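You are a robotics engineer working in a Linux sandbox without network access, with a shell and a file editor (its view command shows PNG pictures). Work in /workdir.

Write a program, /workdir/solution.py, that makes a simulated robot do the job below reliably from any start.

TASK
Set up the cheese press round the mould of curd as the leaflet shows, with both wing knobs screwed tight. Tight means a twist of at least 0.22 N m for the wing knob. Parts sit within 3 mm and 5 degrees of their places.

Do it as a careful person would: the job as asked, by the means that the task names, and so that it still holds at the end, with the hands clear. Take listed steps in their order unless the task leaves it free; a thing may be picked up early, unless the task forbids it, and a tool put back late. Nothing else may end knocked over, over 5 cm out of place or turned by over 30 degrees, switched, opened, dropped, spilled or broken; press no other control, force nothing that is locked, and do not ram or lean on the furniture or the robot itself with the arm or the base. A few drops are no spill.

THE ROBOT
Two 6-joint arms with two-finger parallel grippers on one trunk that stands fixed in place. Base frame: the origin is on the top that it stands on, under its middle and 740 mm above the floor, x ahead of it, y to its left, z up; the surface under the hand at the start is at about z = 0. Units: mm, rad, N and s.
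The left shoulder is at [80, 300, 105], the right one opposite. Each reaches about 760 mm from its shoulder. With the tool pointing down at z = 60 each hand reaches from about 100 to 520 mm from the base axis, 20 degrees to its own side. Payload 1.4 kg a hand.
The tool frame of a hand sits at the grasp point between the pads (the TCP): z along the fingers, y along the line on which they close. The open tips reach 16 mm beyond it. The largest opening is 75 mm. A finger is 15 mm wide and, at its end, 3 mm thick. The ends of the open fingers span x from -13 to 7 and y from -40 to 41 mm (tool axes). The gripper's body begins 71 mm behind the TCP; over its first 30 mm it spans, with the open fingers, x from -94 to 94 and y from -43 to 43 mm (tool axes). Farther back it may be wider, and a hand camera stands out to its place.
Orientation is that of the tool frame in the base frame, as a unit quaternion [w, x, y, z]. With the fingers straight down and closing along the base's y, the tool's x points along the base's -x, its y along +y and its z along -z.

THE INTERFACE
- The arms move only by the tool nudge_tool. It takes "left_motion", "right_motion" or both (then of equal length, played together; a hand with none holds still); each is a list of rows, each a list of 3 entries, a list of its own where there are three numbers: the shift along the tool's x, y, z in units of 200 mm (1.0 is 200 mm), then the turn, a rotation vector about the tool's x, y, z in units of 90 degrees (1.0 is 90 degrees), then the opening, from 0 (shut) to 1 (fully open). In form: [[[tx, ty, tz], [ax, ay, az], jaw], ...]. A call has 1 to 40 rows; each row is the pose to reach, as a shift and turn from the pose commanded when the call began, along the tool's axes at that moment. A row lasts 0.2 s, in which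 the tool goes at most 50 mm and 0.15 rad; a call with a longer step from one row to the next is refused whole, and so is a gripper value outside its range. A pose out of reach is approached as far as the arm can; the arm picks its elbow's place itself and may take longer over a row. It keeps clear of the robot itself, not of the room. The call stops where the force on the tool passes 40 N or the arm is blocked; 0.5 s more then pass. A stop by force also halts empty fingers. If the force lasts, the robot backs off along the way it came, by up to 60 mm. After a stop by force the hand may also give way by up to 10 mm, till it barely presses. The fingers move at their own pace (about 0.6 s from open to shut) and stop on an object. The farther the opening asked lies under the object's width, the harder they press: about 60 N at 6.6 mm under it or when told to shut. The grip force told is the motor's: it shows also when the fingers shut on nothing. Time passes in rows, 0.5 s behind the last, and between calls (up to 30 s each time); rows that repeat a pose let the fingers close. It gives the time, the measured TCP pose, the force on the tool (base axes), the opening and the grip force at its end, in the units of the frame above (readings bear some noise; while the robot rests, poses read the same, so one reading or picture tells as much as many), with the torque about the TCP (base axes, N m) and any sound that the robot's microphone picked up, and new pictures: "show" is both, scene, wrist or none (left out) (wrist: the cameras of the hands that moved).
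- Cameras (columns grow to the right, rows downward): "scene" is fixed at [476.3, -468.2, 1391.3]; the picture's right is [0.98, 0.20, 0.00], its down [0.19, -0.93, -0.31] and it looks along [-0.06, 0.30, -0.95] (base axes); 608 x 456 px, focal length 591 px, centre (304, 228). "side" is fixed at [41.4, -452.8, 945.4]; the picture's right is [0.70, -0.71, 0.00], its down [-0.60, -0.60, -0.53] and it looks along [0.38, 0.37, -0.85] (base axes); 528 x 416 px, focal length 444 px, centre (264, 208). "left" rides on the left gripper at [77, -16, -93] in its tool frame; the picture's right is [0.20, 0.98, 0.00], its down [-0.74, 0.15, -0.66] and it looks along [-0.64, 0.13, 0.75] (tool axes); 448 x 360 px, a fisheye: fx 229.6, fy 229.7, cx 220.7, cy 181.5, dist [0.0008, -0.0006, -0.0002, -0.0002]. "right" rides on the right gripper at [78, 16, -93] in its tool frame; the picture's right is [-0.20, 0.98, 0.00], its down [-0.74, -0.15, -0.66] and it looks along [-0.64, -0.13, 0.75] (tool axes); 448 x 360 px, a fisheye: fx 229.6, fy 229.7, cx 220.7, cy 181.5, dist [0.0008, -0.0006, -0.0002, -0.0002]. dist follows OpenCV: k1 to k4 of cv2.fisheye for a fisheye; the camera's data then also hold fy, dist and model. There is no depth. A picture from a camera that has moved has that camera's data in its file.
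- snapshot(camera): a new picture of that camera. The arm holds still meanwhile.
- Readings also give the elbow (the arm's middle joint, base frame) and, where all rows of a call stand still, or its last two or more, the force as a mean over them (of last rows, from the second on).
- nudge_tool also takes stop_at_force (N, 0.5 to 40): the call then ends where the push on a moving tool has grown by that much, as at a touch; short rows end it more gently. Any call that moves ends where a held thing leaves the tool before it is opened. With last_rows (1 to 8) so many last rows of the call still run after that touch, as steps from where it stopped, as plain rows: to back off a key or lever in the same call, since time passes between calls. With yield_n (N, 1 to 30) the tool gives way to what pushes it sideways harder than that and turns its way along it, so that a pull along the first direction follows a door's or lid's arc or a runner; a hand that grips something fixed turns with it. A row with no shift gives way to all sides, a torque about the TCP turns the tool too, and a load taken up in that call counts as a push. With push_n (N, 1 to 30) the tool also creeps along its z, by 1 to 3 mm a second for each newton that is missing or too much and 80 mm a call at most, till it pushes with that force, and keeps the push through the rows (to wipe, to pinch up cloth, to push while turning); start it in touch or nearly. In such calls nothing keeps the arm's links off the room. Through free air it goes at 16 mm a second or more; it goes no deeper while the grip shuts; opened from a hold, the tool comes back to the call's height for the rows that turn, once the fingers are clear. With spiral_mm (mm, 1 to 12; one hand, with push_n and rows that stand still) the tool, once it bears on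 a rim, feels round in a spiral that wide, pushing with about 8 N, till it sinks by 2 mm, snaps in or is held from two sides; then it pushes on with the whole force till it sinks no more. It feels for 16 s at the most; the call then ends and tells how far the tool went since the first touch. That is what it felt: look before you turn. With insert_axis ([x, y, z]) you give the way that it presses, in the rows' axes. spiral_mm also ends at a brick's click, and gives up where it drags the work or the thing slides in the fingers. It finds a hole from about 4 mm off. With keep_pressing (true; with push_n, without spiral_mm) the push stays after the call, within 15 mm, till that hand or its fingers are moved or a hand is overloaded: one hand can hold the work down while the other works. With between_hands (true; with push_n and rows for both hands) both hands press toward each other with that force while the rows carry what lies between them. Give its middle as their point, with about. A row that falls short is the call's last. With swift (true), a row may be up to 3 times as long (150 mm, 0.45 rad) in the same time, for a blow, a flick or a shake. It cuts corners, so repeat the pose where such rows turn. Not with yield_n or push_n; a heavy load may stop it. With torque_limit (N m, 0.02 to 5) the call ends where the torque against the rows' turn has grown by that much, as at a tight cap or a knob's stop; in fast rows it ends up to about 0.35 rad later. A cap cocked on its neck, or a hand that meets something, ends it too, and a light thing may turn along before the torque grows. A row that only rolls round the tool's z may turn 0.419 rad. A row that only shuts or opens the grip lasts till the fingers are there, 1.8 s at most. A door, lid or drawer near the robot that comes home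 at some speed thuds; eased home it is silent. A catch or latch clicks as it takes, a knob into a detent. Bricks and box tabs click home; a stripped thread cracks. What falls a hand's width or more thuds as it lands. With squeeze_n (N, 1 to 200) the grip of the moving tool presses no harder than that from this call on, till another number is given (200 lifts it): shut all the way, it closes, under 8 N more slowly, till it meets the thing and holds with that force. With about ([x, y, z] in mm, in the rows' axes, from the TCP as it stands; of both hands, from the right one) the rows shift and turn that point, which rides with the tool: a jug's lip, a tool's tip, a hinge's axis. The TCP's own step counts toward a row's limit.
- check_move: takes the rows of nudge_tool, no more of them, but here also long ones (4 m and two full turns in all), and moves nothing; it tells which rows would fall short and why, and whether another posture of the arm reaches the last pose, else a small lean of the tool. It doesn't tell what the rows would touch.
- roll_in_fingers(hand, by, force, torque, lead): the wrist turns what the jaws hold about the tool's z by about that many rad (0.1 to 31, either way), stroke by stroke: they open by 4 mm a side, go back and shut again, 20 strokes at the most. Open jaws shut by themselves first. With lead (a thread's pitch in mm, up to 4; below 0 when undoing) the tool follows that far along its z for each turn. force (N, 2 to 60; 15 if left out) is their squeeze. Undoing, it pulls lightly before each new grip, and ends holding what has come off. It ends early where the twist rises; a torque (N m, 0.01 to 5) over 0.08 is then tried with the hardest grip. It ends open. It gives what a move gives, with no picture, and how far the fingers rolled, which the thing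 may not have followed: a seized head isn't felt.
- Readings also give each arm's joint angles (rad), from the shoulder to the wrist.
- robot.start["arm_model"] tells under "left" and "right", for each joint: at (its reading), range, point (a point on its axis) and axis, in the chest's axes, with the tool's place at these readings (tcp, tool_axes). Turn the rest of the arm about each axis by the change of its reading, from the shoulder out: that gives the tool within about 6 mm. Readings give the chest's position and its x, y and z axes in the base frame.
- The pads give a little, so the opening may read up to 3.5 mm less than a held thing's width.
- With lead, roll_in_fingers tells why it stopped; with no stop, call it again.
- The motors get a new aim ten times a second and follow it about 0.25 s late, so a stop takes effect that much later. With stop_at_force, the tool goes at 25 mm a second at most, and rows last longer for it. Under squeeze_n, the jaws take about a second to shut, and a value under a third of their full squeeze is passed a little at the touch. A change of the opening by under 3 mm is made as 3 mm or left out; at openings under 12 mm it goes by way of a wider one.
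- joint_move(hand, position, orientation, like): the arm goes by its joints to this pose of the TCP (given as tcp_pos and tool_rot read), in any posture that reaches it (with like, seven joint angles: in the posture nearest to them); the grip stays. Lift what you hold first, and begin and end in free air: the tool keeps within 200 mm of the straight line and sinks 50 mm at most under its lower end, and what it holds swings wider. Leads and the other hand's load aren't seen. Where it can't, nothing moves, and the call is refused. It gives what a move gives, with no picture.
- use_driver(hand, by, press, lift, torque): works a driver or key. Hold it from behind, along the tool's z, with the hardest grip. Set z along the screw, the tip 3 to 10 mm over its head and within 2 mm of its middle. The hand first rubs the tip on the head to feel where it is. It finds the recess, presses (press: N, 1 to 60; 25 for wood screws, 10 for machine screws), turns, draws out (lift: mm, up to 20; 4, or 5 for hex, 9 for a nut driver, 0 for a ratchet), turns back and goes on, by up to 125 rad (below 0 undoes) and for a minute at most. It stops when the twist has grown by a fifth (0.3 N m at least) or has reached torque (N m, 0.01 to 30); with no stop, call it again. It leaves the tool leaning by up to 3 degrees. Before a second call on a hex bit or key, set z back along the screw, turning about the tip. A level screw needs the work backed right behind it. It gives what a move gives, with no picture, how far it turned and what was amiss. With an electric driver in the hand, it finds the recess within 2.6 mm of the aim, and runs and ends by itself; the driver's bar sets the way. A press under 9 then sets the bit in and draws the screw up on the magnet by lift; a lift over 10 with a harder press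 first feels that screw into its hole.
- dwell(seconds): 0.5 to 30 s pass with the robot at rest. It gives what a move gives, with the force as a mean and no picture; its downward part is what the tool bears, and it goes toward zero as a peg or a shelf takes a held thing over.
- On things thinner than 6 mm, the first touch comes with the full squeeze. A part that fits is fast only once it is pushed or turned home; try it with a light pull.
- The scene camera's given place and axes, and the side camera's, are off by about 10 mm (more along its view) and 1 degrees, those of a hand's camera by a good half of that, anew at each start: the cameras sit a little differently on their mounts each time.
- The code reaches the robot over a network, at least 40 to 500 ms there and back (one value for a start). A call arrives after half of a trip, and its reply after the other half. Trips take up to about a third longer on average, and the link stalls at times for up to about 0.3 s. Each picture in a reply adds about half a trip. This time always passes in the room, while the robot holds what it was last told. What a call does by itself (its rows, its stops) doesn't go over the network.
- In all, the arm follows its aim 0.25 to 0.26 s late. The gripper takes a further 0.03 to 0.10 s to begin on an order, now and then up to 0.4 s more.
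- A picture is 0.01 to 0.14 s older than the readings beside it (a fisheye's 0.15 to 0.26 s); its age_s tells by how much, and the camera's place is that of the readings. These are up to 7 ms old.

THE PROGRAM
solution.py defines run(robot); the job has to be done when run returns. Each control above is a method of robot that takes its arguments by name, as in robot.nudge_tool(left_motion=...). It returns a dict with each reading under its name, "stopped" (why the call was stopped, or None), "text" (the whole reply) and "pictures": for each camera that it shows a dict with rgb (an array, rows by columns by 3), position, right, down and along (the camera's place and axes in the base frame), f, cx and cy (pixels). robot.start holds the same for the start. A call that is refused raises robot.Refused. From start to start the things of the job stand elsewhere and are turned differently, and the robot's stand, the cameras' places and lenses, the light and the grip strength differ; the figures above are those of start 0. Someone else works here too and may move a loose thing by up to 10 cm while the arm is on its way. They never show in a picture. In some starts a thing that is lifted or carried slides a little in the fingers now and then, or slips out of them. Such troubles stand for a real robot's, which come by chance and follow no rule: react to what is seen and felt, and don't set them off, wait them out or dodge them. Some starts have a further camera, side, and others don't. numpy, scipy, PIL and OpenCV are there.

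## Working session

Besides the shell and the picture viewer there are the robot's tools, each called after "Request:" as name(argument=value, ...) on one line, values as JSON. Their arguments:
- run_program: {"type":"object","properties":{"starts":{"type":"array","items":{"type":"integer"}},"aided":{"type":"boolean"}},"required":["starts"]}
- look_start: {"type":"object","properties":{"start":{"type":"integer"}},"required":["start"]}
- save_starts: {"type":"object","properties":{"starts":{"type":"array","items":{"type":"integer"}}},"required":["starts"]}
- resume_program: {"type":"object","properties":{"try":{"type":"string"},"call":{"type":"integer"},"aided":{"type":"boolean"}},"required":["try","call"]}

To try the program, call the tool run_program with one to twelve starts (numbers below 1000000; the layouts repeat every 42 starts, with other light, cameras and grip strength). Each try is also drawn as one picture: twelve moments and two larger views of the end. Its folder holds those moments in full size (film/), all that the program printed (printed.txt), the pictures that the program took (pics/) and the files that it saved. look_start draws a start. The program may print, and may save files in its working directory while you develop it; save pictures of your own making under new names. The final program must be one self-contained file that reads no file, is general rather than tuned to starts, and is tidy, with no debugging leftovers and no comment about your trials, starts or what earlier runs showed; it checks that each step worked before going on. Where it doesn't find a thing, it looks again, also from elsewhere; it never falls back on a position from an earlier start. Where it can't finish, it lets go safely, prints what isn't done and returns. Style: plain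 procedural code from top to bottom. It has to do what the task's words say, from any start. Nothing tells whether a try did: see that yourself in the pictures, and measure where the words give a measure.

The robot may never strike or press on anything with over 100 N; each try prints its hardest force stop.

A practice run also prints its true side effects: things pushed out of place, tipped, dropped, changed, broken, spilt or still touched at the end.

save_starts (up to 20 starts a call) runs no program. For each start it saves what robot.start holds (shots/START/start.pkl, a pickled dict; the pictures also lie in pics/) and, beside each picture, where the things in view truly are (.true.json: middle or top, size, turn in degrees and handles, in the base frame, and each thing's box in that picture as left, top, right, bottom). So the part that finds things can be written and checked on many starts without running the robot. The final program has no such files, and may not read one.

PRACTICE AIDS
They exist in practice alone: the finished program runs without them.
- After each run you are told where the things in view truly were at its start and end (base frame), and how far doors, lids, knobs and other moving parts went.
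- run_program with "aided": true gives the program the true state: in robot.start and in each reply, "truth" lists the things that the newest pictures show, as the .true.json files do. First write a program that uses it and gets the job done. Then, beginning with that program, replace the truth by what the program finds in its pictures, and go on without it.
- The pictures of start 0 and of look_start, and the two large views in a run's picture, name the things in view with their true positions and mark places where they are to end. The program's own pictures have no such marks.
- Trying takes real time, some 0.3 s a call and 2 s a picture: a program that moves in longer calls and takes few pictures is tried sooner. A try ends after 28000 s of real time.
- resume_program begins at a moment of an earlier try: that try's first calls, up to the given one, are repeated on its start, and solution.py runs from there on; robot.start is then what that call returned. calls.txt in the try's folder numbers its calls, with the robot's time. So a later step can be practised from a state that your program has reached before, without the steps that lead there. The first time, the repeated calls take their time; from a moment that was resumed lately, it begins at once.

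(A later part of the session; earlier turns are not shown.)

```bash
cd /workdir && cat src/a_math.py src/b_shapes.py src/c_models.py
```

```text
"""Sets up the cheese press: dish, mould, follower, block, wooden bar, springs, metal bar, washers, knobs and pin.

Every part has a small solid model. One Kalman filter holds the poses of the parts, the cameras and both hands, and is
corrected by fitting the models' edges to the pictures. The same models serve to choose grasps and collision-free paths.
Lengths are in mm and angles in rad.
"""
import itertools
from types import SimpleNamespace as Record

import cv2
import numpy as np
from scipy.ndimage import minimum_filter1d
from scipy.spatial import ConvexHull
from scipy.spatial.transform import Rotation

cv2.setNumThreads(1)
DEG = np.pi / 180
UP = np.array([0.0, 0.0, 1.0])


# ---------------------------------------------------------------- poses

def rot(vector):
    return cv2.Rodrigues(np.asarray(vector, float))[0]


def rotvec(R):
    return Rotation.from_matrix(R).as_rotvec()


def rx(angle):
    return rot([angle, 0, 0])


def ry(angle):
    return rot([0, angle, 0])


def rz(angle):
    return rot([0, 0, angle])


def pose(R=None, p=(0, 0, 0)):
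    T = np.eye(4)
    if R is not None:
        T[:3, :3] = R
    T[:3, 3] = p
    return T


def shift(x, y, z):
    return pose(p=(x, y, z))


def about(place, angle):
    """The motion that turns things round the upright through a place."""
    return shift(*place) @ pose(rz(angle)) @ shift(*-place)


def inv(T):
    return pose(T[:3, :3].T, -T[:3, :3].T @ T[:3, 3])


def apply(T, points):
    return points @ T[:3, :3].T + T[:3, 3]


def norm(vectors):
    return np.sqrt((np.asarray(vectors) ** 2).sum(-1))


def unit(vectors):
    vectors = np.asarray(vectors, float)
    return vectors / np.maximum(norm(vectors), 1e-9)[..., None]


def wrap(angle, period=2 * np.pi):
    return (angle + period / 2) % period - period / 2


def heading(vector):
    return np.arctan2(vector[1], vector[0])


def angle_between(a, b):
    return np.arccos(np.clip(unit(a) @ unit(b), -1, 1))


def turn_onto(a, b):
    """The smallest rotation that takes direction a to direction b."""
    return rot(unit(np.cross(a, b)) * angle_between(a, b))


def blend(A, B, t):
    return pose(A[:3, :3] @ rot(t * rotvec(A[:3, :3].T @ B[:3, :3])), A[:3, 3] + t * (B[:3, 3] - A[:3, 3]))


# ---------------------------------------------------------------- arm kinematics

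SIDE = {"left": 1.0, "right": -1.0}
OTHER = {"left": "right", "right": "left"}
JOINT_LOW = np.array([-2.583, -1.535, 0.035, -1.535, 0.035, -2.059])
JOINT_HIGH = np.array([3.019, 2.059, 3.054, 1.535, 3.106, 2.059])
UPPER_ARM, FOREARM, FOREARM_BEND, WRIST = 264.0, np.hypot(245.0, 60.0), np.arctan2(60.0, 245.0), 74.0
WRIST_TO_TCP = np.array([44.0, 0.0, 166.4])
DOWN = np.diag([-1.0, 1.0, -1.0])


def arm_foot(hand):
    return np.array([60.0, 300.0 * SIDE[hand], 0.0])


def arm_points(hand, q):
    """Shoulder, elbow, first and second wrist joint, and the tool pose, for joint angles of shape (..., 6)."""
    s, q = SIDE[hand], np.moveaxis(np.asarray(q, float), -1, 0)[..., None]
    out = np.cos(q[0]) * [1, 0, 0] - s * np.sin(q[0]) * [0, 1, 0]
    side = np.cross(UP, out)
    pitch, lean, roll = q[1] + q[2] + q[3], s * (q[4] - np.pi / 2), s * q[5]
    along = [out * np.sin(a) + UP * np.cos(a) for a in (q[1], q[1] + q[2] - FOREARM_BEND, pitch)]
    shoulder = arm_foot(hand) + 20 * out + 105 * UP
    elbow = shoulder + UPPER_ARM * along[0]
    knuckle = elbow + FOREARM * along[1]
    wrist = knuckle + WRIST * along[2]
    z = along[2] * np.cos(lean) + side * np.sin(lean)
    x0 = np.cross(side, along[2])
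    x = x0 * np.cos(roll) - np.cross(z, x0) * np.sin(roll)
    T = np.zeros(z.shape[:-1] + (4, 4))
    T[..., :3, :3] = np.stack([x, np.cross(z, x), z], -1)
    T[..., :3, 3], T[..., 3, 3] = wrist + T[..., :3, :3] @ WRIST_TO_TCP, 1
    return shoulder, elbow, knuckle, wrist, T


def fk(hand, q):
    return arm_points(hand, q)[-1]


def ik(hand, T):
    """Joint angles for tool poses of shape (..., 4, 4); NaN where the arm is too short."""
    s, R = SIDE[hand], T[..., :3, :3]
    w = T[..., :3, 3] - R @ WRIST_TO_TCP - arm_foot(hand) - 105 * UP
    yaw = np.arctan2(w[..., 1], w[..., 0])
    c, n = np.cos(yaw)[..., None], np.sin(yaw)[..., None]
    out, side, up = c * R[..., 0, :] + n * R[..., 1, :], c * R[..., 1, :] - n * R[..., 0, :], R[..., 2, :]
    lean = np.arcsin(np.clip(side[..., 2], -1, 1))
    pitch = np.pi - np.arctan2(out[..., 2], -up[..., 2])
    roll = np.arctan2(-side[..., 0], side[..., 1])
    r = np.hypot(w[..., 0], w[..., 1]) - 20 - WRIST * np.sin(pitch)
    z = w[..., 2] - WRIST * np.cos(pitch)
    with np.errstate(invalid="ignore"):
        bend = np.arccos((r * r + z * z - UPPER_ARM ** 2 - FOREARM ** 2) / (2 * UPPER_ARM * FOREARM))
    q1 = np.arctan2(r, z) - np.arctan2(FOREARM * np.sin(bend), UPPER_ARM + FOREARM * np.cos(bend))
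    q2 = bend + FOREARM_BEND
    return np.stack([-s * yaw, q1, q2, pitch - q1 - q2, np.pi / 2 + s * lean, s * roll], -1)


def joint_room(q):
    """How far the nearest joint is from its end; an elbow that is nearly straight or nearly shut counts as an end."""
    elbow = np.minimum(0.5 * (q[..., 2] - FOREARM_BEND - 0.45), 2.72 - q[..., 2])
    room = np.minimum(np.minimum(q - JOINT_LOW, JOINT_HIGH - q).min(-1), elbow)
    return np.nan_to_num(room, nan=-1.0)


def arm_jacobian(hand, q):
    """Shift and turn of the tool, in its own axes, for each joint."""
    steps = inv(fk(hand, q)) @ fk(hand, q + 1e-4 * np.eye(6))
    return np.vstack([steps[:, :3, 3].T, steps[:, 2, 1], steps[:, 0, 2], steps[:, 1, 0]]) / 1e-4


# ---------------------------------------------------------------- solid models
# A piece is a pair: its solids, and its edges as rows of (point, direction, radius, weight). An edge with a radius is the
# outline of a round wire about that point, and so depends on where the camera is.

EDGE_STEP = 1.5


def edge_rows(points, directions, radius=0.0, weight=1.0):
    n = len(points)
    return np.column_stack([points, unit(np.broadcast_to(directions, (n, 3))), np.broadcast_to(radius, n), np.full(n, weight)])


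def line(a, b, radius=(0.0, 0.0), weight=1.0):
    a, b = np.asarray(a, float), np.asarray(b, float)
    n = max(1, int(norm(b - a) / EDGE_STEP))
    t = (np.arange(n) + 0.5) / n
    return edge_rows(a + t[:, None] * (b - a), b - a, radius[0] + t * (radius[1] - radius[0]), weight)


def circle(r, z, x=0.0, y=0.0, radius=0.0, weight=1.0):
    a = np.linspace(0, 2 * np.pi, max(12, int(2 * np.pi * r / EDGE_STEP)), endpoint=False)
    points = np.column_stack([x + r * np.cos(a), y + r * np.sin(a), np.full(len(a), z)])
    return edge_rows(points, np.column_stack([-np.sin(a), np.cos(a), 0 * a]), radius, weight)


def drawn(*edges):
    return [], list(edges)


def hoop(r, z, thickness, weight=1.0):
    return drawn(circle(r, z, radius=thickness / 2, weight=weight), circle(r, z, radius=-thickness / 2, weight=weight))


def tube(r, z0, z1, bore=0.0, x=0.0, y=0.0, top=None, weights=(1.0, 1.0, 1.0)):
    """An upright cylinder, cone or pipe; the weights are those of its foot, its sides and its top."""
    top = r if top is None else top
    edges = [circle(r, z0, x, y, weight=weights[0]), circle(top, z1, x, y, weight=weights[2])]
    edges += [line((x, y, z0), (x, y, z1), (s * r, s * top), weights[1]) for s in (-1, 1)]
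    if bore:
        edges += [circle(bore, z0, x, y, weight=weights[0]), circle(bore + top - r, z1, x, y, weight=weights[2])]
    solid = Record(planes=None, x=x, y=y, r=min(r, top), wide=max(r, top), bore=bore, z0=z0, z1=z1,
                   corners=np.vstack([edges[0][::4, :3], edges[1][::4, :3]]))
    return [solid], edges


def hull(corners, weight=1.0):
    corners = np.array(corners, float)
    planes = ConvexHull(corners).equations
    planes = planes[np.unique(planes.round(3) + 0.0, axis=0, return_index=True)[1]]
    lies_on, edges = np.abs(corners @ planes[:, :3].T + planes[:, 3]) < 1e-3, []
    for i, j in zip(*np.triu_indices(len(corners), 1)):
        normals = planes[lies_on[i] & lies_on[j], :3]
        if len(normals) > 1 and (normals @ normals.T).min() < 0.97:
            edges.append(line(corners[i], corners[j], weight=weight))
    return [Record(planes=planes, corners=corners)], edges


def box(xs, ys, zs, weight=1.0):
    return hull([(x, y, z) for x in xs for y in ys for z in zs], weight)


def model(*pieces):
    solids = [solid for piece in pieces for solid in piece[0]]
    edges = np.vstack([edge for piece in pieces for edge in piece[1]])
    corners = np.vstack([solid.corners for solid in solids])
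    middle = (corners.min(0) + corners.max(0)) / 2
    return Record(solids=solids, edges=edges[edges[:, 7] > 0], corners=corners, middle=middle,
                  radius=norm(corners - middle).max() + 1)


def solid_distance(solid, p):
    """Distance from points to a solid, below zero inside; somewhat too small off a hull's corners."""
    if solid.planes is not None:
        return (p @ solid.planes[:, :3].T + solid.planes[:, 3]).max(-1)
    r = np.hypot(p[..., 0] - solid.x, p[..., 1] - solid.y)
    radial = np.maximum(r - solid.wide, solid.bore - r) if solid.bore else r - solid.wide
    axial = np.maximum(solid.z0 - p[..., 2], p[..., 2] - solid.z1)
    return np.hypot(np.maximum(radial, 0), np.maximum(axial, 0)) + np.minimum(np.maximum(radial, axial), 0)


def length_inside(solid, eye, points):
    """How far each line of sight from the eye to the points runs inside a solid."""
    ray = points - eye + 1e-7
    if solid.planes is not None:
        rate = ray @ solid.planes[:, :3].T
        t = -(solid.planes[:, :3] @ eye + solid.planes[:, 3]) / (rate + 1e-12)
        enter, leave = np.where(rate < 0, t, 0).max(1), np.where(rate >= 0, t, 1).min(1)
        return np.maximum(np.minimum(leave, 1) - np.maximum(enter, 0), 0) * norm(ray)
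    ta, tb = (solid.z0 - eye[2]) / ray[:, 2], (solid.z1 - eye[2]) / ray[:, 2]
    enter, leave = np.maximum(np.minimum(ta, tb), 0), np.minimum(np.maximum(ta, tb), 1)
    off = eye[:2] - (solid.x, solid.y)
    a = (ray[:, :2] ** 2).sum(1)
    nearest = -(ray[:, :2] @ off) / a
    total = 0
    for r, sign in ((solid.r - 0.3, 1), (solid.bore + 0.3, -1))[:2 if solid.bore else 1]:
        half = np.sqrt(np.maximum(nearest ** 2 - (off @ off - r * r) / a, 0))
        total = total + sign * np.maximum(np.minimum(leave, nearest + half) - np.maximum(enter, nearest - half), 0)
    return total * norm(ray)


D = dict(bh=30.0, bz0=6.5, ringR=63.9, ringz=34.1, ringt=4.4, rodr=3.8, colr=7.0, colz=36.3, rodtop=223.5,
         dishb=58.0, disht=60.0, dishh=20.4, dishw=3.2, iringR=48.4, iringz=6.5, iringt=5.7, spw=10.6, spz=16.7,
         mr=45.4, mh=72.0, mw=3.7, curd=45.0, fr=41.7, fh=7.5, fbr=21.3, fbh=36.0, fpr=6.0, fph=45.0,
         kr=28.0, kh=25.6, kb=7.5, wy=16.0, wh=18.2, whole=4.8, my=14.2, mz=9.5, mhole=4.7, mmid=5.3,
         sr=10.4, sh=37.8, sb=4.6, war=13.4, wah=4.5, wab=5.0, pr=5.1, phr=8.7, phz=69.0, ph=85.0,
         hubr=8.5, hubh=14.0, hubb=4.0, wt=2.6, w0=7.0, w1=24.0, wz0=2.0, wz1=10.5, wz2=23.5, wz3=23.8,
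         pbh=9.7, sockr=11.8, sockx=75.0, socky=28.6, restx=54.0, resty=54.0, restw=6.5, resth=13.5, restc=8.0)
ROD_X = 95.0
FINGER = np.array([  # z, then the front and back x, then the inner and outer y
    (16, 5.1, -5.4, 0.15, 2.55), (13, 5.0, -8.3, 0.1, 3.15), (0, 5.0, -20, 0.3, 5.2), (-20, 5.2, -38, 1.5, 10.65),
    (-38, 5.15, -55.2, 2.65, 18.5), (-52, 4.7, -91, 3.6, 24.7), (-62, 4, -91, 4.6, 25.1)])


def finger(side):
    rings = [[(x, side * y, z) for x in (front, back) for y in (inner, outer)] for z, front, back, inner, outer in FINGER]
    ridges = [line(a, b) for k in range(5) for a, b in list(zip(rings[k], rings[k + 1]))[:4 if k < 4 else 2]]
    end = [line(rings[0][i], rings[0][j]) for i, j in ((0, 1), (1, 3), (3, 2), (2, 0))]
    return model(drawn(*ridges, *end), *[hull(sum(rings[i:j + 1], []), 0) for i, j in ((0, 2), (2, 3), (3, 4), (4, 6))])


def build_models(D):
    d = Record(**D)
    rods = [piece for x in (-ROD_X, ROD_X) for piece in (tube(d.rodr, d.bh, d.rodtop, x=x, weights=(0, 1, 1)), tube(d.colr, d.bh, d.colz, x=x, weights=(.5, .5, .5)))]
    wing = [(d.w0, d.wz0), (d.w0, d.wz2), (d.w1, d.wz3), (d.w1, d.wz1), (d.w0 + 2, d.wz0)]
    return dict(
        base=model(box((-125, 125), (-75, 75), (d.bz0, d.bh), 0.6), hoop(d.ringR, d.ringz, d.ringt), *rods),
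        dish=model(tube(d.dishb, 0, d.dishh, d.dishb - d.dishw, top=d.disht), tube(d.dishb - 1, 0, 4, weights=(0, 0, 0)), hoop(d.iringR, d.iringz, d.iringt, 0.5),
                   box((-d.spw, d.spw), (-76, -59), (d.spz, d.dishh))),
        mould=model(tube(d.mr, 0, d.mh, d.mr - d.mw), tube(d.mr - d.mw, 0, d.curd, weights=(0, 0, 0.3))),
        follower=model(tube(d.fr, 0, d.fh), tube(d.fbr, d.fh, d.fbh), tube(d.fpr, d.fbh, d.fph, weights=(.5, .5, .5))),
        block=model(tube(d.kr, 0, d.kh, d.kb)),
        wooden_bar=model(box((-115, 115), (-d.wy, d.wy), (0, d.wh)), drawn(*[circle(d.whole, z, x) for x in (-ROD_X, ROD_X) for z in (0, d.wh)])),
        metal_bar=model(box((-115, 115), (-d.my, d.my), (0, d.mz)), drawn(*[circle(r, z, x) for x, r in ((-ROD_X, d.mhole), (0, d.mmid), (ROD_X, d.mhole)) for z in (0, d.mz)])),
        spring=model(tube(d.sr, 0, d.sh, d.sb)),
        washer=model(tube(d.war, 0, d.wah, d.wab)),
        pin=model(tube(d.pr, 0, d.phz), tube(d.phr, d.phz, d.ph)),
        knob=model(tube(d.hubr, 0, d.hubh, d.hubb), *[hull([(s * x, y, z) for x, z in wing for y in (-d.wt, d.wt)]) for s in (-1, 1)]),
        board=model(box((-100, 100), (-55, 55), (0, d.pbh)), tube(d.sockr, d.pbh, 35, 5.5, d.sockx, d.socky)),
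        rest=model(*[box((x - d.restw, x + d.restw), (-d.resty, d.resty), (0, d.resth)) for x in (-d.restx, d.restx)], box((-d.restx, d.restx), (-d.restc, d.restc), (0, 5))),
        leaflet=model(hull([(x, y, z) for x in (-210, 210) for y, z in ((-96, 0), (96, 0), (0, 265))])),
        finger_a=finger(1),
        finger_b=finger(-1),
        palm=model(box((-96, 4), (-44, 44), (-82, -62.5), 0), tube(28, -190, -82, x=-44, weights=(0, 0, 0))),
    )


MODELS = build_models(D)
```

```bash
cd /workdir && cat src/d_vision.py src/e_hand.py
```

```text
# ---------------------------------------------------------------- what is where: frames and their uncertainty

frames = {}
belief = Record(cov=np.zeros((0, 0)))


def new_block(sigmas):
    """Makes room in the filter for further unknowns and returns their indices."""
    n, k = len(belief.cov), len(sigmas)
    cov = np.zeros((n + k, n + k))
    cov[:n, :n], cov[n:, n:] = belief.cov, np.diag(np.square(sigmas))
    belief.cov = cov
    return np.arange(n, n + k)


def reset_block(block, cov):
    belief.cov[block, :], belief.cov[:, block] = 0, 0
    belief.cov[np.ix_(block, block)] = cov


def spread(T, sideways, height, lean, yaw):
    """Covariance, in the axes of the pose T, of errors along and about the room's axes."""
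    R = np.kron(np.eye(2), T[:3, :3])
    return R.T @ np.diag(np.square([sideways, sideways, height, lean, lean, yaw]) + 1e-12) @ R


def world(name):
    return np.eye(4) if name is None else world(frames[name].parent) @ frames[name].T


def put(name, T, sigmas, parent=None, kind=None):
    """Declares a frame to be at the pose T in the room, fixed to a parent, with these errors (see spread)."""
    if name not in frames:
        frames[name] = Record(kind=kind, block=new_block(np.zeros(6)), arm=None, seen=0.0)
    frame = frames[name]
    frame.parent, frame.T = parent, inv(world(parent)) @ T
    reset_block(frame.block, spread(T, *sigmas))


def loosen(name, *sigmas):
    block = frames[name].block
    belief.cov[np.ix_(block, block)] += spread(world(name), *sigmas)


def chain(name):
    return [] if name is None else [name] + chain(frames[name].parent)


def nudge_frames(step):
    for name, frame in frames.items():
        if frame.arm is not None:
            frame.arm.errors = frame.arm.errors + step[frame.block]
            locate_hand(name)
        elif len(frame.block) and step[frame.block].any():
            frame.T = frame.T @ pose(rot(step[frame.block[3:]]), step[frame.block[:3]])


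def remember():
    return belief.cov.copy(), {name: (f.T, f.arm and f.arm.errors) for name, f in frames.items()}


def restore(memory):
    belief.cov = memory[0].copy()
    for name, (T, errors) in memory[1].items():
        frames[name].T = T
        if errors is not None:
            frames[name].arm.errors = errors


# ---------------------------------------------------------------- pictures and model edges

def make_view(camera, picture):
    """A picture with its colour gradients: one channel of brightness, two of hue."""
    rgb = cv2.GaussianBlur(picture["rgb"].astype(np.float32), (0, 0), 0.7)
    level = rgb.mean(2, keepdims=True) + 20
    grey = cv2.GaussianBlur(level, (0, 0), 4.0)[..., None]
    hue = cv2.GaussianBlur((rgb + 20) / level, (0, 0), 2.0)
    gradients = []
    for dx, dy in ((1, 0), (0, 1)):
        g = cv2.Scharr(rgb, cv2.CV_32F, dx, dy, scale=1 / 32) / grey
        light = g.mean(2, keepdims=True)
        tint = g - light * hue
        gradients.append(np.dstack([light, 1.3 * (tint[..., 0] - tint[..., 2]), 2.0 * tint[..., 1]]))
    gx, gy = gradients
    tensor = np.dstack([(gx * gx).sum(2), (gx * gy).sum(2), (gy * gy).sum(2)])
    return Record(camera=camera, rgb=rgb, tensor=tensor, maps=None, fisheye=picture.get("model") == "fisheye",
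                  f=picture["f"], centre=np.array([picture["cx"], picture["cy"]]) - 0.5, size=np.array(rgb.shape[1::-1]))


def project(view, points):
    """Pixels of points given in the camera's axes."""
    if view.fisheye:
        off = np.maximum(np.hypot(points[..., 0], points[..., 1]), 1e-9)
        return view.centre + points[..., :2] * (view.f * np.arctan2(off, points[..., 2]) / off)[..., None]
    return view.centre + points[..., :2] * (view.f / np.maximum(points[..., 2], 1e-3))[..., None]


def in_picture(view, pixels, border=3):
    inside = ((pixels > border) & (pixels < view.size - 1 - border)).all(-1)
    return inside & (norm(pixels - view.centre) < 236 - border) if view.fisheye else inside


def hidden(eye, points, skip=(), hands=SIDE):
    """Which points of the room are hidden from the eye by the things and the arms."""
    covered = np.zeros(len(points), bool)
    ray, length = unit(points - eye), norm(points - eye)
    for name, frame in frames.items():
        if frame.kind is None or name in skip:
            continue
        shape, back = MODELS[frame.kind], inv(world(name))
        centre = apply(inv(back), shape.middle) - eye
        near = np.flatnonzero(~covered & (norm(centre - ray * np.clip(ray @ centre, 0, length)[:, None]) < shape.radius))
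        for solid in shape.solids if len(near) else ():
            covered[near] |= length_inside(solid, apply(back, eye), apply(back, points[near])) > 0.6
    return covered | hidden_by_links(eye, ray, length, hands)


def model_edges(kind, eye, focal, spacing):
    """Edge points, directions and weights of a model seen from an eye in its own axes, about `spacing` pixels apart."""
    shape = MODELS[kind]
    per_sample = EDGE_STEP * focal / max(norm(shape.middle - eye) - 0.4 * shape.radius, 40)
    edges = shape.edges[::max(1, int(round(spacing / per_sample)))]
    centre, direction, radius = edges[:, :3], edges[:, 3:6], edges[:, 6:7]
    to_eye = eye - centre
    to_eye -= direction * (to_eye * direction).sum(1, keepdims=True)
    sine = np.minimum(np.abs(radius) / np.maximum(norm(to_eye), 1e-6)[:, None], 1)
    points = centre + radius * np.sqrt(1 - sine ** 2) * np.cross(direction, unit(to_eye)) + np.abs(radius) * sine * unit(to_eye)
    return points, direction, edges[:, 7]


def outline(view, name, spacing=2.5):
    """The edge points of a thing that the view should show."""
    T, camera = world(name), world(view.camera)
    points, directions, weights = model_edges(frames[name].kind, apply(inv(T), camera[:3, 3]), view.f, spacing)
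    local = apply(inv(camera) @ T, points)
    keep = in_picture(view, project(view, local))
    keep[keep] = ~hidden(camera[:3, 3], apply(T, points[keep]))
    return Record(view=view, name=name, points=points[keep], directions=directions[keep], weights=weights[keep])


def linearise(edges):
    """Pixels and normals of an outline, and how its pixels move with each unknown of the filter."""
    view, T = edges.view, world(edges.name)
    back = inv(world(view.camera))
    points = apply(T, edges.points)
    local = apply(back, points)
    pixels = project(view, local)
    slope = np.stack([(project(view, local + 0.01 * axis) - pixels) / 0.01 for axis in back[:3, :3].T], -1)
    tangent = np.einsum("nij,nj->ni", slope, edges.directions @ T[:3, :3].T)
    normals = unit(tangent)[:, ::-1] * [1, -1]
    jacobian = np.zeros((len(points), 2, len(belief.cov)))
    carriers, viewers = chain(edges.name), chain(view.camera)
    for name in set(carriers) ^ set(viewers):
        frame, F = frames[name], world(name)
        if len(frame.block):
            along = slope @ F[:3, :3]
            twist = np.concatenate([along, np.cross(apply(inv(F), points)[:, None], along)], -1)
            jacobian[:, :, frame.block] = (1 if name in carriers else -1) * (twist if frame.arm is None else twist @ frame.arm.gain)
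    facing = np.minimum(1, 1.5 * norm(tangent) / norm(slope.reshape(-1, 6)) * np.sqrt(2))
    return pixels, normals, jacobian, edges.weights * facing


def edge_strength(tensor, nx, ny):
    """Contrast across the normal (nx, ny), lessened where the picture's edge runs another way."""
    across = np.maximum(tensor[..., 0] * nx * nx + 2 * tensor[..., 1] * nx * ny + tensor[..., 2] * ny * ny, 0)
    return np.sqrt(across) * (across / (tensor[..., 0] + tensor[..., 2] + 1e-5)) ** 2


def trust(strength):
    return strength ** 2 / (strength ** 2 + 0.06 ** 2)


def nearest_edges(view, pixels, normals, reach):
    """For each pixel the offset along its normal to the likeliest edge of the picture, and the trust in that edge."""
    offsets = np.arange(-np.ceil(2.5 * reach) - 1, np.ceil(2.5 * reach) + 1.1, 0.5)
    at = (pixels[:, None] + offsets[:, None] * normals[:, None]).astype(np.float32)
    s = edge_strength(cv2.remap(view.tensor, at[..., 0], at[..., 1], cv2.INTER_CUBIC), normals[:, :1], normals[:, 1:])
    before, mid, after = s[:, :-4], s[:, 2:-2], s[:, 4:]
    peak = (mid >= s[:, 1:-3]) & (mid > s[:, 3:-1])
    where = offsets[2:-2] + np.clip(0.5 * (before - after) / np.minimum(before - 2 * mid + after, -1e-9), -0.5, 0.5)
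    best = (peak * trust(mid) * mid ** 0.5 * np.exp(-0.5 * (where / reach) ** 2)).argmax(1)
    rows = np.arange(len(pixels))
    return where[rows, best], (peak * trust(mid))[rows, best]


def agreement(edges):
    """The share of an outline that lies on edges of the picture."""
    if len(edges.points) < 6:
        return 0.0
    pixels, normals, _, weights = linearise(edges)
    offset, found = nearest_edges(edges.view, pixels, normals, 1.0)
    return float(weights @ (found * np.exp(-0.5 * (offset / 0.9) ** 2)) / weights.sum())


def refine(outlines, start=None, reaches=(2.5, 2.0, 1.5, 1.0, 0.8, 0.8)):
    """One iterated Kalman update, which pulls the outlines onto the edges of their pictures."""
    outlines = [edges for edges in outlines if len(edges.points) >= 6]
    if not outlines:
        return
    n = len(belief.cov)
    total = np.zeros(n) if start is None else start.copy()
    nudge_frames(total)
    for reach in reaches:
        information, pull = np.zeros((n, n)), np.zeros(n)
        for edges in outlines:
            pixels, normals, jacobian, weights = linearise(edges)
            offset, found = nearest_edges(edges.view, pixels, normals, reach)
            used = np.flatnonzero(jacobian.any((0, 1)))
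            rows = np.einsum("ni,nij->nj", normals, jacobian[:, :, used])
            weights = weights * found / (1 + (offset / reach) ** 2) ** 2
            weights *= 1 / (0.6 ** 2 * (1 + weights.sum() / 60))
            information[np.ix_(used, used)] += (rows.T * weights) @ rows
            pull[used] += (rows.T * weights) @ (offset + rows @ total[used])
        cov = np.linalg.solve(np.eye(n) + belief.cov @ information, belief.cov)
        step = cov @ pull - total
        nudge_frames(step)
        total += step
    belief.cov = (cov + cov.T) / 2


def edge_maps(view):
    """Trust in an edge near each pixel, for eight directions, less what any place thereabouts would score."""
    if view.maps is None:
        maps = []
        for a in np.arange(8) * np.pi / 8:
            m = cv2.GaussianBlur(cv2.dilate(trust(edge_strength(view.tensor, np.cos(a), np.sin(a))).astype(np.float32), np.ones((2, 2))), (0, 0), 1.0)
            maps.append(m - 0.7 * cv2.blur(m, (25, 25)))
        view.maps = np.pad(np.array(maps), ((0, 0), (1, 1), (1, 1)))
    return view.maps


def map_scores(view, pixels, normals, weights):
    """Mean edge score of outlines given as pixels of shape (..., n, 2)."""
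    maps = edge_maps(view)
    direction = np.round(np.arctan2(normals[..., 1], normals[..., 0]) * 8 / np.pi).astype(int) % 8
    x, y = (np.clip(pixels[..., k] + 2, 0, view.size[k] + 1).astype(int) for k in (0, 1))
    return maps[direction, y, x] @ weights / weights.sum()


def first_guesses(outlines, count=4):
    """Steps of the filter that bring the outlines of one view near its edges, from a search along the main uncertainties."""
    view = outlines[0].view
    pixels, normals, jacobian, weights = (np.concatenate(part) for part in zip(*map(linearise, outlines)))
    used = np.flatnonzero(jacobian.any((0, 1)))
    if not len(used):
        return [None]
    pick = np.unique(np.linspace(0, len(pixels) - 1, 160).astype(int))
    pixels, normals, jacobian, weights = pixels[pick], normals[pick], jacobian[pick][:, :, used], weights[pick]
    values, vectors = np.linalg.eigh(belief.cov[np.ix_(used, used)])
    root = vectors * np.sqrt(np.maximum(values, 0))
    across = np.einsum("ni,nij->nj", normals, jacobian) @ root
    sizes, modes = np.linalg.svd(across / np.sqrt(len(pixels)), full_matrices=False)[1:]
    if sizes[0] < 0.8:
        return [None]
    sizes, modes = sizes[:6], modes[:6][sizes[:6] > 0.3]
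    sizes = sizes[:len(modes)]
    motion = np.moveaxis(jacobian @ (root @ modes.T), -1, 0).reshape(len(modes), -1).astype(np.float32)

    def rate(z):
        moved = pixels.astype(np.float32) + (z.astype(np.float32) @ motion).reshape(len(z), -1, 2)
        return map_scores(view, moved, normals, weights) - 0.004 * (z ** 2).sum(1)

    step = 1.3
    while np.prod(2 * np.floor(3 * sizes[:3] / step) + 1) > 30000:
        step *= 1.1
    axes = [np.arange(-int(3 * s / step), int(3 * s / step) + 1) * step / s if k < 3 else [0.0] for k, s in enumerate(sizes)]
    grid = np.stack(np.meshgrid(*axes, indexing="ij"), -1).reshape(-1, len(sizes))
    scores = np.concatenate([rate(part) for part in np.array_split(grid, len(grid) // 3000 + 1)])
    found, random = [], np.random.default_rng(0)
    for _ in range(3 * count):
        z = grid[scores.argmax()]
        scores[norm((grid - z) * sizes) < 2.2 * step] = -9
        for scale in (2.0, 1.5, 1.0, 0.7, 0.5):
            trials = z + np.vstack([0 * z, random.normal(size=(100, len(z))) * np.minimum(scale / sizes, 0.5 * scale)])
            rates = rate(trials)
            z = trials[rates.argmax()]
        found.append((rates.max(), z))
    found.sort(key=lambda item: -item[0])
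    gain = belief.cov[:, used] @ (vectors / np.sqrt(np.maximum(values, 1e-14)) * (values > 1e-14)) @ modes.T
    kept = []
    for score, z in found:
        if score > 0.7 * found[0][0] - 0.02 and all(norm((z - other) * sizes) > 1.5 for other in kept):
            kept.append(z)
    return [gain @ z for z in kept[:count]]


def match(view, names, least=0.0):
    """Fits these things to a view and returns how well they agree with it; a fit worse than `least` is undone."""
    before, best = remember(), (least, None)
    outlines = [edges for edges in (outline(view, name) for name in names) if len(edges.points) >= 6]
    if not outlines:
        return 0.0
    for guess in first_guesses(outlines):
        if guess is not None:
            nudge_frames(guess)
            outlines = [outline(view, edges.name) for edges in outlines]
            restore(before)
        refine(outlines, guess)
        score = np.average([agreement(edges) for edges in outlines], weights=[np.sqrt(len(e.points) + 1e-9) for e in outlines])
        if score > best[0]:
            best = score, remember()
        restore(before)
    if best[1] is None:
        return 0.0
    restore(best[1])
    return best[0]


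# ---------------------------------------------------------------- the hands in the filter
# An arm's errors are six joint offsets, a shift of its foot, and a small twist of the tool that changes with posture.

CAMERA_MOUNT = {"left": pose(rot([-0.5991, -0.4877, 1.304]), (77.5, -16.0, -93.5)),
                "right": pose(rot([-0.5151, -0.6324, 1.6898]), (77.5, 16.0, -93.5))}
POSTURE_SIGMAS = np.r_[[2.0] * 3, [0.4 * DEG] * 3]
ARM_SIGMAS = np.r_[[1.6 * DEG] * 6, 6, 6, 5, POSTURE_SIGMAS]
arms = {}


def add_hand(hand, q, gap):
    arms[hand] = Record(q=q, command=q, errors=np.zeros(15), gain=None, bias=np.zeros(6), jaw=1.0, held=None, weight=0.0)
    frames[hand] = Record(kind="palm", parent=None, T=None, block=new_block(ARM_SIGMAS), arm=arms[hand])
    locate_hand(hand)
    put(hand + " camera", world(hand) @ CAMERA_MOUNT[hand], (5, 5, 0.5 * DEG, 0.5 * DEG), hand)
    for name in fingers(hand):
        frames[name] = Record(kind="finger_" + name[-1], parent=hand, T=None, block=np.zeros(0, int), arm=None)
    set_gap(hand, gap)


def fingers(hand):
    return [hand + " finger a", hand + " finger b"]


def set_gap(hand, gap):
    arms[hand].gap = gap
    for name, side in zip(fingers(hand), (1, -1)):
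        frames[name].T = shift(0, side * (gap / 2 if gap > 0.4 else -1.15), 0)


def posture_twist(hand):
    return pose(rot(arms[hand].errors[12:]), arms[hand].errors[9:12])


def true_pose(hand, q):
    """Where the tool really is at these joint readings."""
    errors = arms[hand].errors
    return shift(*errors[6:9]) @ fk(hand, q + errors[:6]) @ posture_twist(hand)


def joints_for(hand, T):
    """The joint readings at which the tool really is at T."""
    errors = arms[hand].errors
    return ik(hand, shift(*-errors[6:9]) @ T @ inv(posture_twist(hand))) - errors[:6]


def locate_hand(hand):
    arm = arms[hand]
    frames[hand].T = true_pose(hand, arm.q)
    arm.gain = np.hstack([arm_jacobian(hand, arm.q + arm.errors[:6]), np.eye(6)[:, :3] @ frames[hand].T[:3, :3].T, np.eye(6)])


def lose_posture(hand):
    """Allows for the tool being less well placed than was thought."""
    block = frames[hand].block[9:]
    belief.cov[block, block] += (1.5 * POSTURE_SIGMAS) ** 2


def hand_moved(hand, q):
    """Takes a new joint reading; what was known of the posture's twist fades with the way gone."""
    arm, block = arms[hand], frames[hand].block[9:]
    way = norm(q - arm.q)
    keep = np.exp(-way / 1.2 - 0.02 * min(way / (2 * DEG), 1))
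    belief.cov[block, :] *= keep
    belief.cov[:, block] *= keep
    belief.cov[block, block] += (1 - keep ** 2) * POSTURE_SIGMAS ** 2
    arm.q, arm.errors = q, arm.errors * np.r_[np.ones(9), np.full(6, keep)]
    locate_hand(hand)


# ---------------------------------------------------------------- the arms as balls, and how far they are from things

def finger_balls():
    balls = []
    for z in (14.6, 11, 7, 2, -4, -11, -19, -28, -38, -50):
        front, back, inner, outer = (np.interp(-z, -FINGER[:, 0], FINGER[:, k]) for k in range(1, 5))
        r = (outer - inner) / 2
        balls += [(x, inner + r, z, r) for x in np.linspace(front - r, back + r, int((front - back - 2 * r) / max(3.5, 1.2 * r)) + 2)]
    return np.array(balls)


FINGER_BALLS = finger_balls()
BODY_BALLS = np.array([(x, y, -73, 15) for x in np.linspace(-85, -7, 6) for y in np.linspace(-34, 34, 5)]
                      + [(-44, 0, z, 34) for z in (-108, -135)] + [(-78, y, -95, 22) for y in (-10, 10)])
CAMERA_BALLS = np.array([(84, -18, -104, 22)] + [(-10 + 80 * t, -16 * t, -120 + 12 * t, 10) for t in np.linspace(0, 1, 8)])
LINK_BALLS = np.array([  # the link, the share of the way along it, the offset to its outer side, the radius
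    (0, 0.1, 0, 45), (0, 0.4, 0, 42), (0, 0.7, 0, 42), (1, 0, 0, 50), (1, 0.08, 48, 46), (1, 0.26, 43, 43), (1, 0.43, 33, 42), (1, 0.6, 23, 42),
    (1, 0.78, 13, 44), (2, 0, 0, 48), (2, 0.4, 40, 42), (2, 1, 64, 40), (2, 0.5, 0, 44), (2, 1, 0, 42)])
FIXTURES = model(tube(56, 0, 90), tube(44, 80, 220, x=-25), box((770, 1200), (-2000, 2000), (0, 2000)),
                 *[piece for y in (-300, 300) for piece in (box((22, 98), (y - 102, y + 102), (0, 14)), tube(70, 0, 135, x=60, y=y))]).solids


def hand_balls(hand, gap):
    """Rows of centre and radius in the tool frame."""
    opened = FINGER_BALLS + [0, gap / 2, 0, 0]
    return np.vstack([opened, opened * [1, -1, 1, 1], BODY_BALLS, CAMERA_BALLS * [1, SIDE[hand], 1, 1]])


def wary_balls(hand, gap):
    """The hand's balls, swollen the more the farther they are from the fingertips."""
    balls = hand_balls(hand, gap)
    balls[:, 3] += np.clip(-0.05 * balls[:, 2], 0, 4)
    return balls


def link_balls(hand, q):
    """Centres and radii of the balls that cover an arm's links."""
    errors, k = arms[hand].errors, LINK_BALLS[:, 0].astype(int)
    joints = np.stack(arm_points(hand, q + errors[:6])[:4], -2)
    along = np.diff(joints, axis=-2)
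    outer = unit(np.cross(along, np.cross(along[..., :1, :], along[..., 1:2, :])))
    return (joints[..., k, :] + LINK_BALLS[:, 1:2] * along[..., k, :] + LINK_BALLS[:, 2:3] * outer[..., k, :] + errors[6:9]), LINK_BALLS[:, 3]


def thing_balls(kind, T):
    edges = MODELS[kind].edges
    edges = edges[::max(3, len(edges) // 120)]
    return np.column_stack([apply(T, edges[:, :3]), np.abs(edges[:, 6]) * (np.abs(edges[:, 6]) < 5)])


def carried_balls(hand, gap=None):
    held = arms[hand].held
    balls = hand_balls(hand, arms[hand].gap if gap is None else gap)
    return balls if held is None else np.vstack([balls, thing_balls(frames[held].kind, frames[held].T)])


def hidden_by_links(eye, ray, length, hands):
    covered = np.zeros(len(ray), bool)
    for hand in set(hands) & set(arms):
        centres, radii = link_balls(hand, arms[hand].q)
        centres, radii = np.vstack([centres, apply(world(hand), CAMERA_BALLS[:, :3] * [1, SIDE[hand], 1])]) - eye, np.r_[radii, CAMERA_BALLS[:, 3] - 2]
        if norm(centres[len(LINK_BALLS)]) < 40:
            centres, radii = centres[:-14], radii[:-14]
        along = np.clip(ray @ centres.T, 0, length[:, None])
        covered |= (norm(centres - ray[:, None] * along[..., None]) < radii).any(1)
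    return covered


def things():
    """The names of the things that are known and are not in a hand."""
    return [name for name, frame in frames.items() if frame.kind and not set(chain(name)) & set(SIDE)]


def clearance(hand, qs, balls, ignore=(), extra=(), other_arm=True, limit=40.0):
    """For rows of joint readings: the least distance of the arm, and of these balls in its tool frame, from everything."""
    T = true_pose(hand, qs)
    links, link_radii = link_balls(hand, qs)
    points = np.concatenate([balls[:, :3] @ np.swapaxes(T[:, :3, :3], 1, 2) + T[:, None, :3, 3], links[:, 3:]], 1).astype(np.float32)
    radii = np.r_[balls[:, 3], link_radii[3:]]
    least = np.minimum((points[..., 2] - radii).min(1), limit)
    rows, points, radii = np.repeat(np.arange(len(qs)), len(radii)), points.reshape(-1, 3), np.tile(radii, len(qs))
    obstacles = [([solid], solid.corners, np.eye(4)) for solid in FIXTURES]
    for kind, where in [(frames[name].kind, world(name)) for name in things() if name not in ignore] + list(extra):
        obstacles.append((MODELS[kind].solids, MODELS[kind].corners, where))
    x, y, z = points.T.copy()
    z -= radii
    for solids, corners, where in obstacles:
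        low, high = apply(where, corners).min(0) - limit, apply(where, corners).max(0) + limit
        near = np.flatnonzero(z < high[2])
        near = near[(x[near] + radii[near] > low[0]) & (x[near] - radii[near] < high[0])]
        near = near[(y[near] + radii[near] > low[1]) & (y[near] - radii[near] < high[1])]
        if len(near):
            local = apply(inv(where), points[near])
            np.minimum.at(least, rows[near], np.min([solid_distance(solid, local) for solid in solids], 0) - radii[near])
    mine, my_radii = coarse_balls(hand, T, links, link_radii)
    least = np.minimum(least, (norm(mine[:, len(link_radii) - 1:, None] - links[:, None, :3]) - my_radii[len(link_radii) - 1:, None] - 45).min((1, 2)) + 15)
    if other_arm:
        other = OTHER[hand]
        theirs, their_radii = coarse_balls(other, world(other), *link_balls(other, arms[other].q))
        least = np.minimum(least, (norm(mine[:, :, None] - theirs) - my_radii[:, None] - their_radii).min((1, 2)) - 10)
    return least


def coarse_balls(hand, T, links, link_radii):
    balls = np.array([(-44, 0, -120, 45), (-44, 0, -65, 78), (-8, 0, -12, 48), (84, -18 * SIDE[hand], -104, 25), (35, -8 * SIDE[hand], -112, 25)], float)
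    if arms[hand].held:
        shape, where = MODELS[frames[arms[hand].held].kind], frames[arms[hand].held].T
        balls = np.vstack([balls, [(*apply(where, shape.middle + [x, 0, 0]), min(shape.radius, 60)) for x in np.array([-0.7, 0, 0.7]) * shape.radius * (shape.radius > 100)]])
    centres = balls[:, :3] @ np.swapaxes(T[..., :3, :3], -1, -2) + T[..., None, :3, 3]
    return np.concatenate([links, centres], -2), np.r_[link_radii, balls[:, 3]]
```

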